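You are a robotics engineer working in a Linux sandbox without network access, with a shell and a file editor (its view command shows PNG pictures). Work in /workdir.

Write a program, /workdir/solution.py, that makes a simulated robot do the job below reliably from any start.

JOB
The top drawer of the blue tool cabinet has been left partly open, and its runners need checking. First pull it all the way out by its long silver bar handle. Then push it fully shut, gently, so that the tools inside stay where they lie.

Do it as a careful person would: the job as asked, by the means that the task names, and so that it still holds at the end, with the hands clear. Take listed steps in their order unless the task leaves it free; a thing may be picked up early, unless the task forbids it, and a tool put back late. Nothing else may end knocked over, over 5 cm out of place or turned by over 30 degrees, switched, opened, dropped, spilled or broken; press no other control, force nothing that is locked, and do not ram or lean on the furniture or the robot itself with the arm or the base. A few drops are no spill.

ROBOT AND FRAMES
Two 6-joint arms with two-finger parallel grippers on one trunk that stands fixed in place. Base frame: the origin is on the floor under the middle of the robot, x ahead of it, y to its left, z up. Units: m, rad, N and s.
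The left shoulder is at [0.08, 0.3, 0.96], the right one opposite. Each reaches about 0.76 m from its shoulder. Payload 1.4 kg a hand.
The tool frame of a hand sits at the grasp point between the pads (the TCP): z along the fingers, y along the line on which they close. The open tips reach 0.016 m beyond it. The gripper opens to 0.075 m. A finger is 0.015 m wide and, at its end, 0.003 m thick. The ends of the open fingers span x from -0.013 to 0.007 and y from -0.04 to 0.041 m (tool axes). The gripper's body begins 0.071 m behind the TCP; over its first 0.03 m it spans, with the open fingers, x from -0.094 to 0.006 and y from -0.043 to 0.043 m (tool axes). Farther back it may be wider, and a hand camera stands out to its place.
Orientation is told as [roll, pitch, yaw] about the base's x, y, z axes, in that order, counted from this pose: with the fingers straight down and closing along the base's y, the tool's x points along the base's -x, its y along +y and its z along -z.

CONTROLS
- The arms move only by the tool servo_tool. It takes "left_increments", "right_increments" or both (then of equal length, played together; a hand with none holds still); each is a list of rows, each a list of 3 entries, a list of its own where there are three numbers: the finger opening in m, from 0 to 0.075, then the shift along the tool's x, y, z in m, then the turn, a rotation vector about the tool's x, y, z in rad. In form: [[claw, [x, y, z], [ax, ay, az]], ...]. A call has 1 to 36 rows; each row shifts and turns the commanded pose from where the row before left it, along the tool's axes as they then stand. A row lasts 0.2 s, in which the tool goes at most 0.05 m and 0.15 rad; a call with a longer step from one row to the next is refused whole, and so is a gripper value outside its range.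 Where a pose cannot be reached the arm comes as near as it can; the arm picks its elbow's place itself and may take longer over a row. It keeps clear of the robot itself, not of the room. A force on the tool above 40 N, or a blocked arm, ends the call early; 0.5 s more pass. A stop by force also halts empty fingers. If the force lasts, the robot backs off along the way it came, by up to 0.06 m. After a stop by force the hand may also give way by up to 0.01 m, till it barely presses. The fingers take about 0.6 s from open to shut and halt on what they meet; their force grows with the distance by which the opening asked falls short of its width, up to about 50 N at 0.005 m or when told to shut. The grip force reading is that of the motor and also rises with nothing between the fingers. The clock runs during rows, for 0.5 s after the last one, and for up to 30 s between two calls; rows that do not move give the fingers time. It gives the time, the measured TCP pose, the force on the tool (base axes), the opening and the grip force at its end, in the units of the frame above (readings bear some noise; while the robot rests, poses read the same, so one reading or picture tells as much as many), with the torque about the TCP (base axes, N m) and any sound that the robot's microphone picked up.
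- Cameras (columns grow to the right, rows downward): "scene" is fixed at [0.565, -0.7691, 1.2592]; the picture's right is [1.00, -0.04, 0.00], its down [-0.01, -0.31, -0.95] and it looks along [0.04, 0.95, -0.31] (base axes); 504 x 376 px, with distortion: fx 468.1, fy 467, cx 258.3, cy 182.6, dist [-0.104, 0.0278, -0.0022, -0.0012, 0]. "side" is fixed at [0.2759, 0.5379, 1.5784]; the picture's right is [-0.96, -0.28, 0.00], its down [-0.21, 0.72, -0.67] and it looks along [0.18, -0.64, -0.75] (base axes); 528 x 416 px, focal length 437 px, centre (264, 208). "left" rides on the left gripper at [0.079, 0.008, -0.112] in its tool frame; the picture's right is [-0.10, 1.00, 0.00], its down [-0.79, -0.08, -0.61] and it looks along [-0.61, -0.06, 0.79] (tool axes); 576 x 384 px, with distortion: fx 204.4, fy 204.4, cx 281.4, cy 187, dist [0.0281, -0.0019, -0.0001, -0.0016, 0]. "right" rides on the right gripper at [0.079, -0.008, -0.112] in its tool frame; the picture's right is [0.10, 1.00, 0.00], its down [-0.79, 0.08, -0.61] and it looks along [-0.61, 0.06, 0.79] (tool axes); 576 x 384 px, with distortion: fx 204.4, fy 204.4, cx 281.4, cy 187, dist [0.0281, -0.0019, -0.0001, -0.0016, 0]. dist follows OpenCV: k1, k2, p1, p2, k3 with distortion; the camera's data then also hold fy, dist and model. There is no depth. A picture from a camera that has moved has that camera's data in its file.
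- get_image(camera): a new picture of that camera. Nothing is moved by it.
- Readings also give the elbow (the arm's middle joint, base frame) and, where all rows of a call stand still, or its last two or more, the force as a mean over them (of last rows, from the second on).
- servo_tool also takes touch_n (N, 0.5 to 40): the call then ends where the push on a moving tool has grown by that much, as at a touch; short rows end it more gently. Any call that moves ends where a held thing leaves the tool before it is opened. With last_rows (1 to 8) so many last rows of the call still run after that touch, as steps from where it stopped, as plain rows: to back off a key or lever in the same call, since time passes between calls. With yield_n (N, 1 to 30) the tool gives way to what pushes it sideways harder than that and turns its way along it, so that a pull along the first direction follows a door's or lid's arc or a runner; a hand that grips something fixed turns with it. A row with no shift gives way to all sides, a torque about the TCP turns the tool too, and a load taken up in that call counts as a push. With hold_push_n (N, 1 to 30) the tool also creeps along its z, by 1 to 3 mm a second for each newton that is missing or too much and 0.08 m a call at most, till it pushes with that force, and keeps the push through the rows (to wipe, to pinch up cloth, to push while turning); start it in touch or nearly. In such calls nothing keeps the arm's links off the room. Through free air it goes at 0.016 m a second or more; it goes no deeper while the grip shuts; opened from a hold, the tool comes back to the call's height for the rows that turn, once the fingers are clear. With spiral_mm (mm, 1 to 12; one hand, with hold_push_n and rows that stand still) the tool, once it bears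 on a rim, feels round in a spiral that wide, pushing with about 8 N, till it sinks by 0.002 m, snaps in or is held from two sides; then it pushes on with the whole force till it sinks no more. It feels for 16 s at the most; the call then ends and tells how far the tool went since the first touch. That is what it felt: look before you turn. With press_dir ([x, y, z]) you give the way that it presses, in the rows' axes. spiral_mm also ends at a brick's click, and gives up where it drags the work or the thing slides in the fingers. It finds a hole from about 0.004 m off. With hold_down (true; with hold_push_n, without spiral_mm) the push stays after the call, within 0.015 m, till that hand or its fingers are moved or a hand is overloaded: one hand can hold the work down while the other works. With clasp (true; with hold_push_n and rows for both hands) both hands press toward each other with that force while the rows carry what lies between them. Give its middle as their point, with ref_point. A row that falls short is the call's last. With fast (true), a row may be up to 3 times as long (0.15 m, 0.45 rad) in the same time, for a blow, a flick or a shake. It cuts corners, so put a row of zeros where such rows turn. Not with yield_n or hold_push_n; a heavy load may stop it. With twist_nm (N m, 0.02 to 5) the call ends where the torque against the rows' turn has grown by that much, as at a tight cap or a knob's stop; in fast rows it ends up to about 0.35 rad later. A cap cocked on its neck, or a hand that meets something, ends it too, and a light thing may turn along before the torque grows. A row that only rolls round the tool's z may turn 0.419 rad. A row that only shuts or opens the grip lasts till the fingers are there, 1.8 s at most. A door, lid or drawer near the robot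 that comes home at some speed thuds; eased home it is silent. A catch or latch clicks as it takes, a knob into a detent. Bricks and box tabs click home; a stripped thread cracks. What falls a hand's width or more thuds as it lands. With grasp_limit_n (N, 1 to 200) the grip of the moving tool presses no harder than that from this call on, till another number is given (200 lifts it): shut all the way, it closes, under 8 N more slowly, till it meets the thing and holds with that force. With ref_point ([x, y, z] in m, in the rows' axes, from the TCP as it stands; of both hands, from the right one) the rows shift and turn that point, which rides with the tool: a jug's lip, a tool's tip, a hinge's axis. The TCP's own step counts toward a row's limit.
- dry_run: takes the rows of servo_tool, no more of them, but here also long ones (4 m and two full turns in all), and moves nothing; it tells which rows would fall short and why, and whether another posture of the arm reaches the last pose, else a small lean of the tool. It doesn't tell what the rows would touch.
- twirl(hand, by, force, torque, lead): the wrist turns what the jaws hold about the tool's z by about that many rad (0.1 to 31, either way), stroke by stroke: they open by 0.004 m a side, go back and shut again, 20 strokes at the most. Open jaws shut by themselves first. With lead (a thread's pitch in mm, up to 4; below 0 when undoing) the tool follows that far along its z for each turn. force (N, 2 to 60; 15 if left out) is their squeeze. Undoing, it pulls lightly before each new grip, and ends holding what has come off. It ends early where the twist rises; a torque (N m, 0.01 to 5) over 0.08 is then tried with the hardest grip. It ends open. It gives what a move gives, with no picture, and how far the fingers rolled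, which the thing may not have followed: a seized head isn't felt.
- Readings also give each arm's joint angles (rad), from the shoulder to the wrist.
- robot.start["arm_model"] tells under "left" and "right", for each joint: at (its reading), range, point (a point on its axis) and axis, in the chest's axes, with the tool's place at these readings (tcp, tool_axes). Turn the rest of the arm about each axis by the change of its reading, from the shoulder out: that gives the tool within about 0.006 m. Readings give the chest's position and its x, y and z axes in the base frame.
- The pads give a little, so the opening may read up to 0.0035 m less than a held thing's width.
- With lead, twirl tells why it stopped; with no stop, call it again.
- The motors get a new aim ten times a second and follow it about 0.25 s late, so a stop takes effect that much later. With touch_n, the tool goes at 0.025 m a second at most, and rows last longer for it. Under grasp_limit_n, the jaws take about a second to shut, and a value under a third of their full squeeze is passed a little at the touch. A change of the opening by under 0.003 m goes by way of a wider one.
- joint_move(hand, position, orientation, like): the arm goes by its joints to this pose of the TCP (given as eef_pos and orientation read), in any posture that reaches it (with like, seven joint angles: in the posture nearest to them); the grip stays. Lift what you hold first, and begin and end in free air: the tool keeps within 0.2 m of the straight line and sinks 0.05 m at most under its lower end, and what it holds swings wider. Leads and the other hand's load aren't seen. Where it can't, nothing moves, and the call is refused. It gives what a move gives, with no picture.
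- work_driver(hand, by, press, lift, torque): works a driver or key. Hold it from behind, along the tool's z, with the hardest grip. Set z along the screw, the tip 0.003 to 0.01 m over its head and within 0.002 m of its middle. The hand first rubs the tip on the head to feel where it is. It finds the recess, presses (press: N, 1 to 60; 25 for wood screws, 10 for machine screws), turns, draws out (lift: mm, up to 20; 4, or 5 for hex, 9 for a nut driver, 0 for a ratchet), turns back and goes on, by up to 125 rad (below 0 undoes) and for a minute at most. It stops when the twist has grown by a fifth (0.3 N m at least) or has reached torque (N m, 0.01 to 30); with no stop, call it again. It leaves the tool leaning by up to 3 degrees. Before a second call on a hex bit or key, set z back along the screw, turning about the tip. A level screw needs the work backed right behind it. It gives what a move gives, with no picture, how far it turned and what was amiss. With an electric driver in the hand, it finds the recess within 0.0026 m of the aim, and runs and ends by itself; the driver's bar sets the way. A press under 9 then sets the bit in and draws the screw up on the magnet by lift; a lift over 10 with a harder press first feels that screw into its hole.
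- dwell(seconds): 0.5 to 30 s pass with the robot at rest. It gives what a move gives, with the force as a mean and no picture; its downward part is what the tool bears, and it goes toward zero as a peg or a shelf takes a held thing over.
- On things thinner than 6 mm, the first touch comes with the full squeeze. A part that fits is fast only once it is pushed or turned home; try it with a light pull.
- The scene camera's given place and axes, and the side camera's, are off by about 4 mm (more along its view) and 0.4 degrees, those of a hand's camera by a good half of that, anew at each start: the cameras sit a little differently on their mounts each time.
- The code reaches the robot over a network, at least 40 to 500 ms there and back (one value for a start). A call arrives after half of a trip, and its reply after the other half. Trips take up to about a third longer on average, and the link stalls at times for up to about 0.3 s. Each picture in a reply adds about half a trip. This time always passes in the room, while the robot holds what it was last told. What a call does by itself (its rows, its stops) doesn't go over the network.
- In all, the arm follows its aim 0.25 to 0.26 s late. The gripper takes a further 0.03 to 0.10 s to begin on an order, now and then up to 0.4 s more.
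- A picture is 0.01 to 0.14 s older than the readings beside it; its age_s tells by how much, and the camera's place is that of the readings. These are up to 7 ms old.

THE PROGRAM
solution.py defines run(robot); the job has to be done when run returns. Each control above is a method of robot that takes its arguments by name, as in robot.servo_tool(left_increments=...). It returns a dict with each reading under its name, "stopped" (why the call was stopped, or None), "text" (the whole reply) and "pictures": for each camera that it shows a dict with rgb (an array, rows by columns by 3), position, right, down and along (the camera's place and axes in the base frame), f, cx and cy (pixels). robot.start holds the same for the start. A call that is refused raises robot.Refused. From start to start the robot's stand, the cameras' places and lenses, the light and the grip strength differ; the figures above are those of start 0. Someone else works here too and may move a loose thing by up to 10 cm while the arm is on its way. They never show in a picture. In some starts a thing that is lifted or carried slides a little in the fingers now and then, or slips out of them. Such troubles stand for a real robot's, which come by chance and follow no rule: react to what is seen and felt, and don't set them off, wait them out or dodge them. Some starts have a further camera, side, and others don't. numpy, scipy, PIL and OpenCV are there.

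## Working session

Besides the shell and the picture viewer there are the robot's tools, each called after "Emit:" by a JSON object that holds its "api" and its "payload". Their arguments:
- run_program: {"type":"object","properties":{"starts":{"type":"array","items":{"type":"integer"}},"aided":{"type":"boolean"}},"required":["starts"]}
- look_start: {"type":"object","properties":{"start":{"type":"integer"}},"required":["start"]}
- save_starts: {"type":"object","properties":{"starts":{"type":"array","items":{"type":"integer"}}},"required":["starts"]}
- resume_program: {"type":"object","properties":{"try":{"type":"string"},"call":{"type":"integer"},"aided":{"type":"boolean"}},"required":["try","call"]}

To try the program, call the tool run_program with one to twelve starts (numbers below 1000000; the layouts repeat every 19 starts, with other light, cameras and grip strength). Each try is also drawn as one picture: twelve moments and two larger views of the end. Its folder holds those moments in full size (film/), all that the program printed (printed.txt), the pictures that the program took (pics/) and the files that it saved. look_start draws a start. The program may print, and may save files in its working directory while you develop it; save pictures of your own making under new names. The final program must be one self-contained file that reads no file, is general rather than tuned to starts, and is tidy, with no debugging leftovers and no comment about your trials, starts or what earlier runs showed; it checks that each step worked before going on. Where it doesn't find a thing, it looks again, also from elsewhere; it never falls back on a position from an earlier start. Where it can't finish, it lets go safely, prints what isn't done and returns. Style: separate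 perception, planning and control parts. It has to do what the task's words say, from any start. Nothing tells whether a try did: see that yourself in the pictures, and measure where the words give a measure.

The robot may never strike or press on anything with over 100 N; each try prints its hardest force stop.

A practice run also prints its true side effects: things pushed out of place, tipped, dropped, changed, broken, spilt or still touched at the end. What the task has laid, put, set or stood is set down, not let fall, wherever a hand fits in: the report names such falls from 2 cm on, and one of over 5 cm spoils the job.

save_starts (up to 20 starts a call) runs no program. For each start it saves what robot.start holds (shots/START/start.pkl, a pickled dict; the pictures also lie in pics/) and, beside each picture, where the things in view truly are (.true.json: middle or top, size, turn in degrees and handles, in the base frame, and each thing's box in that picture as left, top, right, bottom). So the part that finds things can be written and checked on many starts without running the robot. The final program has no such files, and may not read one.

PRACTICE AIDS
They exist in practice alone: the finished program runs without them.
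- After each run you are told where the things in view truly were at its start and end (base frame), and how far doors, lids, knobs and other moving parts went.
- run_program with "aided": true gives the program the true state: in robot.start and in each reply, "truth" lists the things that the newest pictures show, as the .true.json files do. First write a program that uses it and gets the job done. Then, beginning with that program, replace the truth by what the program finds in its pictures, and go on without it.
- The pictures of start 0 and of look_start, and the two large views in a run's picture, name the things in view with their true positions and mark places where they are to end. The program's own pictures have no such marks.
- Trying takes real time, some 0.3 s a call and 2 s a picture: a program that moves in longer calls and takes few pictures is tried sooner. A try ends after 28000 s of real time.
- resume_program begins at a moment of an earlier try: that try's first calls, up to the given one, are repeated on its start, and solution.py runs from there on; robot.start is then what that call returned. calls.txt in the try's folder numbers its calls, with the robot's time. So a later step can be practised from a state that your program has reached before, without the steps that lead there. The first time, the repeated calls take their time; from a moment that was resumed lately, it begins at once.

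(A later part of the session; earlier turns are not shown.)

View /workdir/runs/021_start2004/film.png

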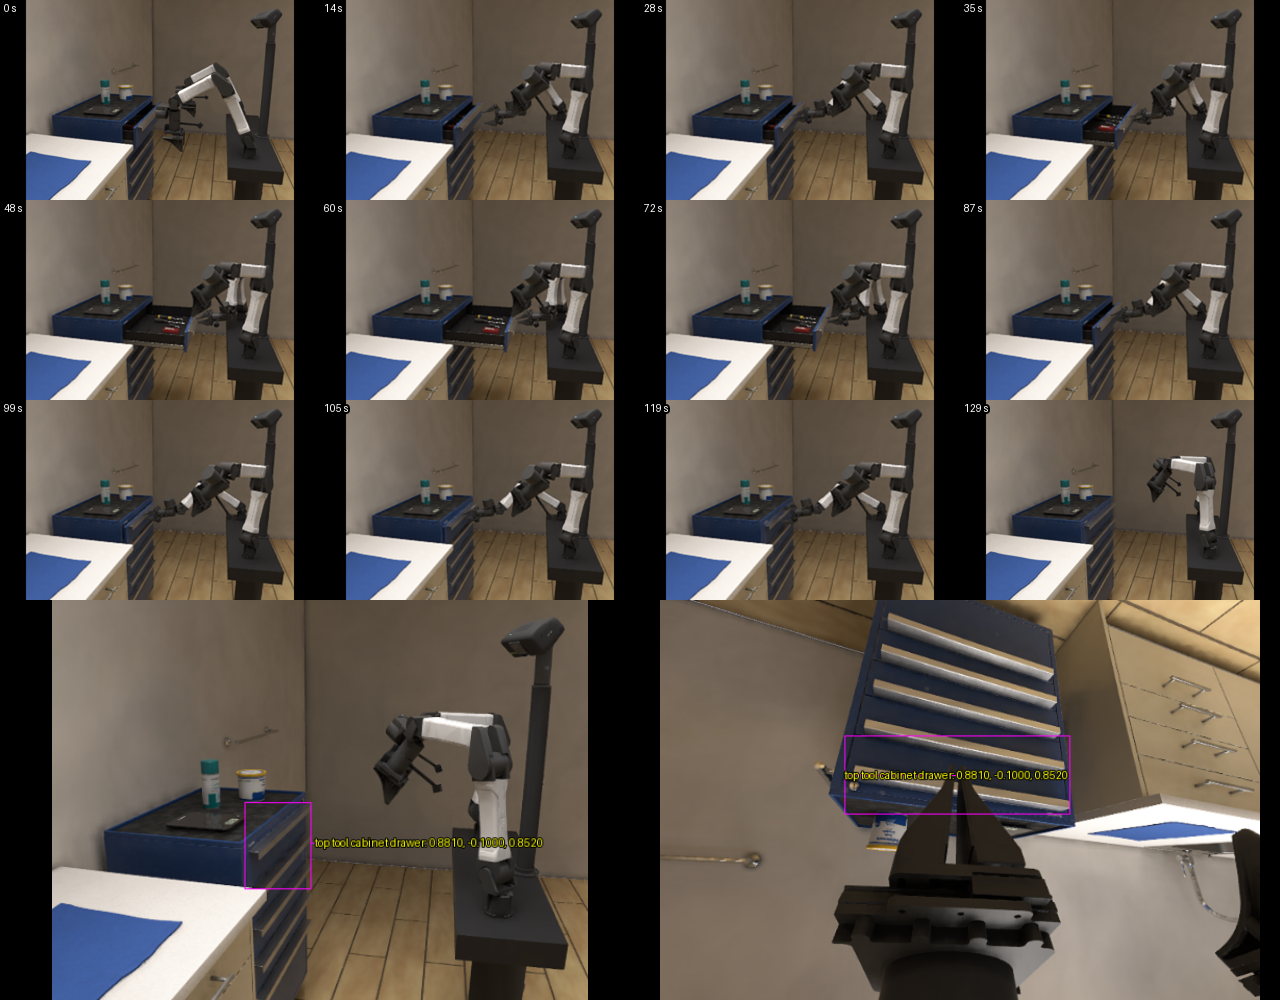

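Emit:
{"api": "run_program", "payload": {"starts": [31337,48213,57004,66120,73551,80442,194777,265013,350818,471229,688405,902316], "aided": false}}

```text
start 31337: the program ran to its end; ended at 113 s after 82 calls; force stops 0; side effects: none; picture: runs/022_start31337/film.png
truly, at the start (base frame, m): top tool cabinet drawer middle [0.802, -0.1, 0.852], slid to 0.08 (shut 0.0, open 0.375)
truly, at the end (base frame, m): top tool cabinet drawer middle [0.882, -0.1, 0.852], slid to 0.0 (shut 0.0, open 0.375)
truly, parts that move: top tool cabinet drawer slides from 0 (shut) to 375 (open) mm: 80 at the start, -0 to 375 on the way, 0 at the end; kitchen scale tare button slides from 0 (shut) to 2 (open) mm: -0 at the start, -0 to -0 on the way, -0 at the end; second tool cabinet drawer slides from 0 (shut) to 375 (open) mm: 0 at the start, 0 to 0 on the way, 0 at the end; third tool cabinet drawer slides from 0 (shut) to 375 (open) mm: 0 at the start, 0 to 0 on the way, 0 at the end
The drawer is out at its stop, about 0.37 m.
The drawer is shut, flush with the others, and the hands are clear.

start 48213: the program ran to its end; ended at 119 s after 76 calls; force stops 0; side effects: none; picture: runs/022_start48213/film.png
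truly, at the start (base frame, m): top tool cabinet drawer middle [0.852, -0.05, 0.852], slid to 0.08 (shut 0.0, open 0.375)
truly, at the end (base frame, m): top tool cabinet drawer middle [0.932, -0.05, 0.852], slid to 0.0001 (shut 0.0, open 0.375)
truly, parts that move: top tool cabinet drawer slides from 0 (shut) to 375 (open) mm: 80 at the start, 0 to 375 on the way, 0.1 at the end; kitchen scale tare button slides from 0 (shut) to 2 (open) mm: -0 at the start, -0 to -0 on the way, -0 at the end; second tool cabinet drawer slides from 0 (shut) to 375 (open) mm: 0 at the start, 0 to 0 on the way, 0 at the end; third tool cabinet drawer slides from 0 (shut) to 375 (open) mm: 0 at the start, 0 to 0 on the way, 0 at the end
The drawer is out at its stop, about 0.37 m.
The drawer is shut, flush with the others, and the hands are clear.

start 57004: the program ran to its end; ended at 113 s after 80 calls; force stops 0; side effects: none; picture: runs/022_start57004/film.png
truly, at the start (base frame, m): top tool cabinet drawer middle [0.852, -0.05, 0.852], slid to 0.08 (shut 0.0, open 0.375)
truly, at the end (base frame, m): top tool cabinet drawer middle [0.932, -0.05, 0.852], slid to 0.0001 (shut 0.0, open 0.375)
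truly, parts that move: top tool cabinet drawer slides from 0 (shut) to 375 (open) mm: 80 at the start, -0 to 375 on the way, 0.1 at the end; kitchen scale tare button slides from 0 (shut) to 2 (open) mm: -0 at the start, -0 to -0 on the way, -0 at the end; second tool cabinet drawer slides from 0 (shut) to 375 (open) mm: 0 at the start, 0 to 0 on the way, 0 at the end; third tool cabinet drawer slides from 0 (shut) to 375 (open) mm: 0 at the start, 0 to 0 on the way, 0 at the end
The drawer is out at its stop, about 0.37 m.
The drawer is shut, flush with the others, and the hands are clear.

start 66120: the program ran to its end; ended at 118 s after 82 calls; force stops 0; side effects: none; picture: runs/022_start66120/film.png
truly, at the start (base frame, m): top tool cabinet drawer middle [0.802, -0.1, 0.852], slid to 0.08 (shut 0.0, open 0.375)
truly, at the end (base frame, m): top tool cabinet drawer middle [0.882, -0.1, 0.852], slid to 0.0001 (shut 0.0, open 0.375)
truly, parts that move: top tool cabinet drawer slides from 0 (shut) to 375 (open) mm: 80 at the start, -0 to 375 on the way, 0.1 at the end; kitchen scale tare button slides from 0 (shut) to 2 (open) mm: -0 at the start, -0 to -0 on the way, -0 at the end; second tool cabinet drawer slides from 0 (shut) to 375 (open) mm: 0 at the start, 0 to 0 on the way, 0 at the end; third tool cabinet drawer slides from 0 (shut) to 375 (open) mm: 0 at the start, 0 to 0 on the way, 0 at the end
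The drawer is out at its stop, about 0.37 m.
The drawer is shut, flush with the others, and the hands are clear.

start 73551: the program ran to its end; ended at 115 s after 83 calls; force stops 0; side effects: none; picture: runs/022_start73551/film.png
truly, at the start (base frame, m): top tool cabinet drawer middle [0.802, -0.05, 0.852], slid to 0.08 (shut 0.0, open 0.375)
truly, at the end (base frame, m): top tool cabinet drawer middle [0.882, -0.05, 0.852], slid to -0.0 (shut 0.0, open 0.375)
truly, parts that move: top tool cabinet drawer slides from 0 (shut) to 375 (open) mm: 80 at the start, -0 to 375 on the way, -0 at the end; kitchen scale tare button slides from 0 (shut) to 2 (open) mm: -0 at the start, -0 to -0 on the way, -0 at the end; second tool cabinet drawer slides from 0 (shut) to 375 (open) mm: 0 at the start, 0 to 0 on the way, 0 at the end; third tool cabinet drawer slides from 0 (shut) to 375 (open) mm: 0 at the start, 0 to 0 on the way, 0 at the end
The drawer is out at its stop, about 0.37 m.
The drawer is shut, flush with the others, and the hands are clear.

start 80442: the program ran to its end; ended at 109 s after 74 calls; force stops 0; side effects: none; picture: runs/022_start80442/film.png
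truly, at the start (base frame, m): top tool cabinet drawer middle [0.852, -0.05, 0.852], slid to 0.08 (shut 0.0, open 0.375)
truly, at the end (base frame, m): top tool cabinet drawer middle [0.932, -0.05, 0.852], slid to 0.0001 (shut 0.0, open 0.375)
truly, parts that move: top tool cabinet drawer slides from 0 (shut) to 375 (open) mm: 80 at the start, -0 to 375 on the way, 0.1 at the end; kitchen scale tare button slides from 0 (shut) to 2 (open) mm: -0 at the start, -0 to -0 on the way, -0 at the end; second tool cabinet drawer slides from 0 (shut) to 375 (open) mm: 0 at the start, 0 to 0 on the way, 0 at the end; third tool cabinet drawer slides from 0 (shut) to 375 (open) mm: 0 at the start, 0 to 0 on the way, 0 at the end
The drawer is out at its stop, about 0.38 m.
The drawer is shut, flush with the others, and the hands are clear.

start 194777: the program ran to its end; ended at 113 s after 80 calls; force stops 0; side effects: none; picture: runs/022_start194777/film.png
truly, at the start (base frame, m): top tool cabinet drawer middle [0.802, -0.05, 0.852], slid to 0.08 (shut 0.0, open 0.375)
truly, at the end (base frame, m): top tool cabinet drawer middle [0.882, -0.05, 0.852], slid to -0.0 (shut 0.0, open 0.375)
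truly, parts that move: top tool cabinet drawer slides from 0 (shut) to 375 (open) mm: 80 at the start, -0 to 375 on the way, -0 at the end; kitchen scale tare button slides from 0 (shut) to 2 (open) mm: -0 at the start, -0 to -0 on the way, -0 at the end; second tool cabinet drawer slides from 0 (shut) to 375 (open) mm: 0 at the start, 0 to 0 on the way, 0 at the end; third tool cabinet drawer slides from 0 (shut) to 375 (open) mm: 0 at the start, 0 to 0 on the way, 0 at the end
The drawer is out at its stop, about 0.37 m.
The drawer is shut, flush with the others, and the hands are clear.

start 265013: the program ran to its end; ended at 104 s after 72 calls; force stops 0; side effects: none; picture: runs/022_start265013/film.png
truly, at the start (base frame, m): top tool cabinet drawer middle [0.852, -0.05, 0.852], slid to 0.08 (shut 0.0, open 0.375)
truly, at the end (base frame, m): top tool cabinet drawer middle [0.932, -0.05, 0.852], slid to 0.0002 (shut 0.0, open 0.375)
truly, parts that move: top tool cabinet drawer slides from 0 (shut) to 375 (open) mm: 80 at the start, -0 to 375 on the way, 0.2 at the end; kitchen scale tare button slides from 0 (shut) to 2 (open) mm: -0 at the start, -0 to -0 on the way, -0 at the end; second tool cabinet drawer slides from 0 (shut) to 375 (open) mm: 0 at the start, 0 to 0 on the way, 0 at the end; third tool cabinet drawer slides from 0 (shut) to 375 (open) mm: 0 at the start, 0 to 0 on the way, 0 at the end
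The drawer is out at its stop, about 0.37 m.
The drawer is shut, flush with the others, and the hands are clear.

start 350818: the program ran to its end; ended at 126 s after 78 calls; force stops 0; side effects: none; picture: runs/022_start350818/film.png
truly, at the start (base frame, m): top tool cabinet drawer middle [0.802, -0.05, 0.852], slid to 0.08 (shut 0.0, open 0.375)
truly, at the end (base frame, m): top tool cabinet drawer middle [0.882, -0.05, 0.852], slid to 0.0002 (shut 0.0, open 0.375)
truly, parts that move: top tool cabinet drawer slides from 0 (shut) to 375 (open) mm: 80 at the start, -0 to 375 on the way, 0.2 at the end; kitchen scale tare button slides from 0 (shut) to 2 (open) mm: -0 at the start, -0 to -0 on the way, -0 at the end; second tool cabinet drawer slides from 0 (shut) to 375 (open) mm: 0 at the start, 0 to 0 on the way, 0 at the end; third tool cabinet drawer slides from 0 (shut) to 375 (open) mm: 0 at the start, 0 to 0 on the way, 0 at the end
The drawer is out at its stop, about 0.37 m.
The drawer is shut, flush with the others, and the hands are clear.

start 471229: the program ran to its end; ended at 123 s after 81 calls; force stops 0; side effects: none; picture: runs/022_start471229/film.png
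truly, at the start (base frame, m): top tool cabinet drawer middle [0.852, -0.05, 0.852], slid to 0.08 (shut 0.0, open 0.375)
truly, at the end (base frame, m): top tool cabinet drawer middle [0.932, -0.05, 0.852], slid to -0.0 (shut 0.0, open 0.375)
truly, parts that move: top tool cabinet drawer slides from 0 (shut) to 375 (open) mm: 80 at the start, -0 to 375 on the way, -0 at the end; kitchen scale tare button slides from 0 (shut) to 2 (open) mm: -0 at the start, -0 to -0 on the way, -0 at the end; second tool cabinet drawer slides from 0 (shut) to 375 (open) mm: 0 at the start, 0 to 0 on the way, 0 at the end; third tool cabinet drawer slides from 0 (shut) to 375 (open) mm: 0 at the start, 0 to 0 on the way, 0 at the end
The drawer is out at its stop, about 0.37 m.
The drawer is shut, flush with the others, and the hands are clear.

start 688405: the program ran to its end; ended at 148 s after 85 calls; force stops 0; side effects: none; picture: runs/022_start688405/film.png
truly, at the start (base frame, m): top tool cabinet drawer middle [0.802, -0.05, 0.852], slid to 0.08 (shut 0.0, open 0.375)
truly, at the end (base frame, m): top tool cabinet drawer middle [0.882, -0.05, 0.852], slid to -0.0 (shut 0.0, open 0.375)
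truly, parts that move: top tool cabinet drawer slides from 0 (shut) to 375 (open) mm: 80 at the start, -0 to 375 on the way, -0 at the end; kitchen scale tare button slides from 0 (shut) to 2 (open) mm: -0 at the start, -0 to -0 on the way, -0 at the end; second tool cabinet drawer slides from 0 (shut) to 375 (open) mm: 0 at the start, 0 to 0 on the way, 0 at the end; third tool cabinet drawer slides from 0 (shut) to 375 (open) mm: 0 at the start, 0 to 0 on the way, 0 at the end
The drawer is out at its stop, about 0.37 m.
The drawer is shut, flush with the others, and the hands are clear.

start 902316: the program ran to its end; ended at 148 s after 78 calls; force stops 0; side effects: none; picture: runs/022_start902316/film.png
truly, at the start (base frame, m): top tool cabinet drawer middle [0.802, -0.1, 0.852], slid to 0.08 (shut 0.0, open 0.375)
truly, at the end (base frame, m): top tool cabinet drawer middle [0.882, -0.1, 0.852], slid to 0.0001 (shut 0.0, open 0.375)
truly, parts that move: top tool cabinet drawer slides from 0 (shut) to 375 (open) mm: 80 at the start, -0 to 375 on the way, 0.1 at the end; kitchen scale tare button slides from 0 (shut) to 2 (open) mm: -0 at the start, -0 to -0 on the way, -0 at the end; second tool cabinet drawer slides from 0 (shut) to 375 (open) mm: 0 at the start, 0 to 0 on the way, 0 at the end; third tool cabinet drawer slides from 0 (shut) to 375 (open) mm: 0 at the start, 0 to 0 on the way, 0 at the end
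The drawer is out at its stop, about 0.37 m.
The drawer is shut, flush with the others, and the hands are clear.
```

View /workdir/runs/022_start688405/film.png

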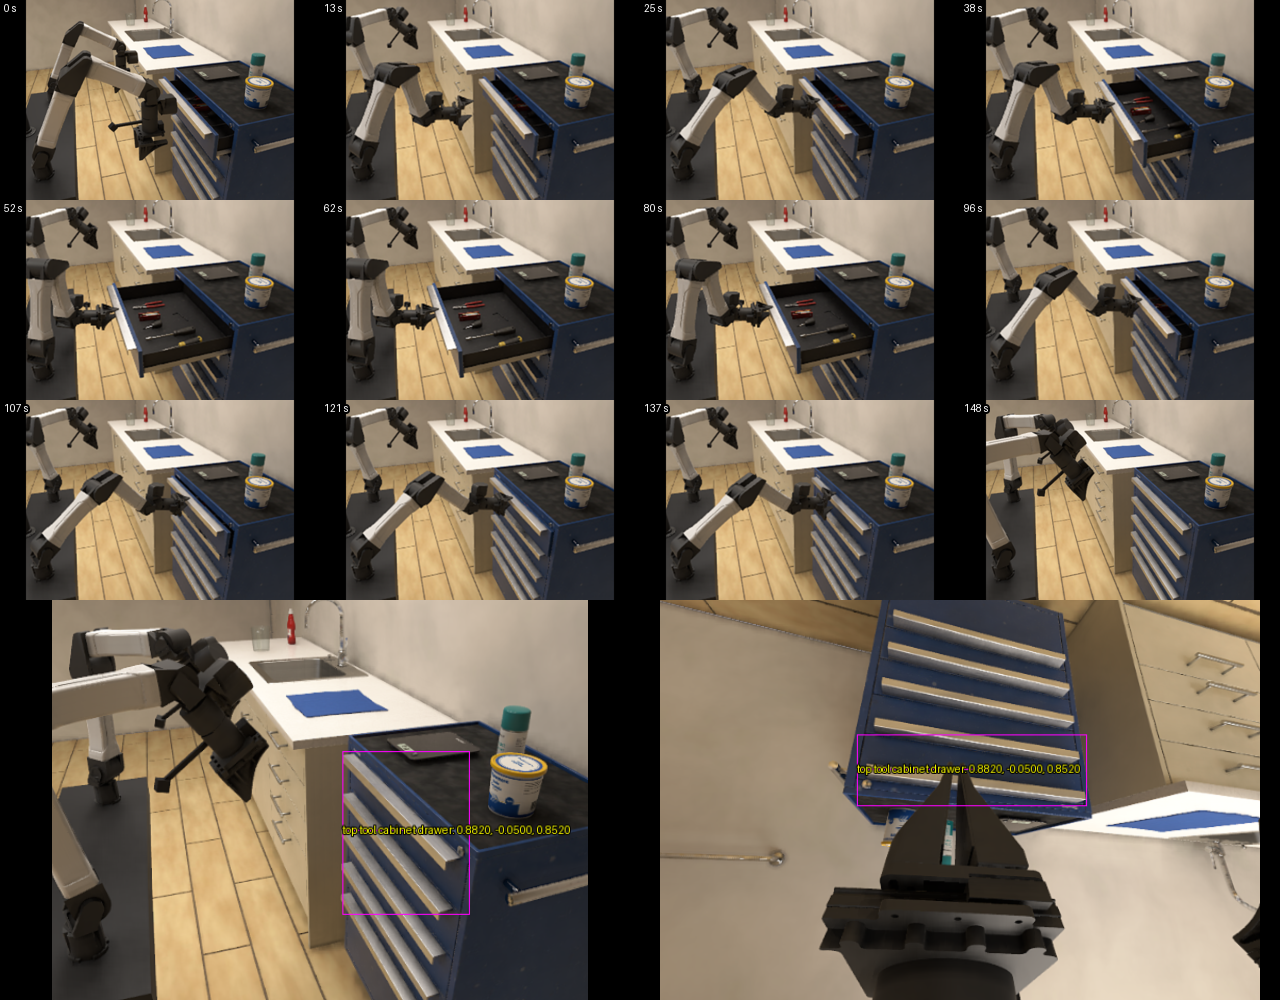

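```bash
cd /workdir && cmp main.py solution.py && echo "solution.py == main.py"; grep -nE "open\(|pickle|truth|imwrite|\.save|import os|json" solution.py; echo "--- setbacks / not done:"; grep -lE "Setback|Not done" runs/021_*/printed.txt runs/022_*/printed.txt | wc -l; echo "--- folder:"; ls runs/022_start688405; echo "--- calls:"; tail -n 14 runs/022_start688405/calls.txt | cut -c1-200; echo "--- thud / click mentions:"; grep -il thud runs/02[12]_*/calls.txt | wc -l; grep -il click runs/02[12]_*/calls.txt | wc -l
```

```text
solution.py == main.py
--- setbacks / not done:
0
--- folder:
calls.txt
film
film.png
pics
printed.txt
solution.py
--- calls:
72 125.3 s servo_tool
73 126.4 s servo_tool
74 127.6 s servo_tool
75 128.9 s servo_tool
76 130.0 s servo_tool
77 131.1 s servo_tool
78 132.2 s servo_tool
79 133.3 s servo_tool
80 137.1 s servo_tool
81 138.3 s servo_tool
82 142.2 s servo_tool
83 146.3 s servo_tool
84 146.8 s get_image
85 147.4 s get_image
--- thud / click mentions:
0
0
```

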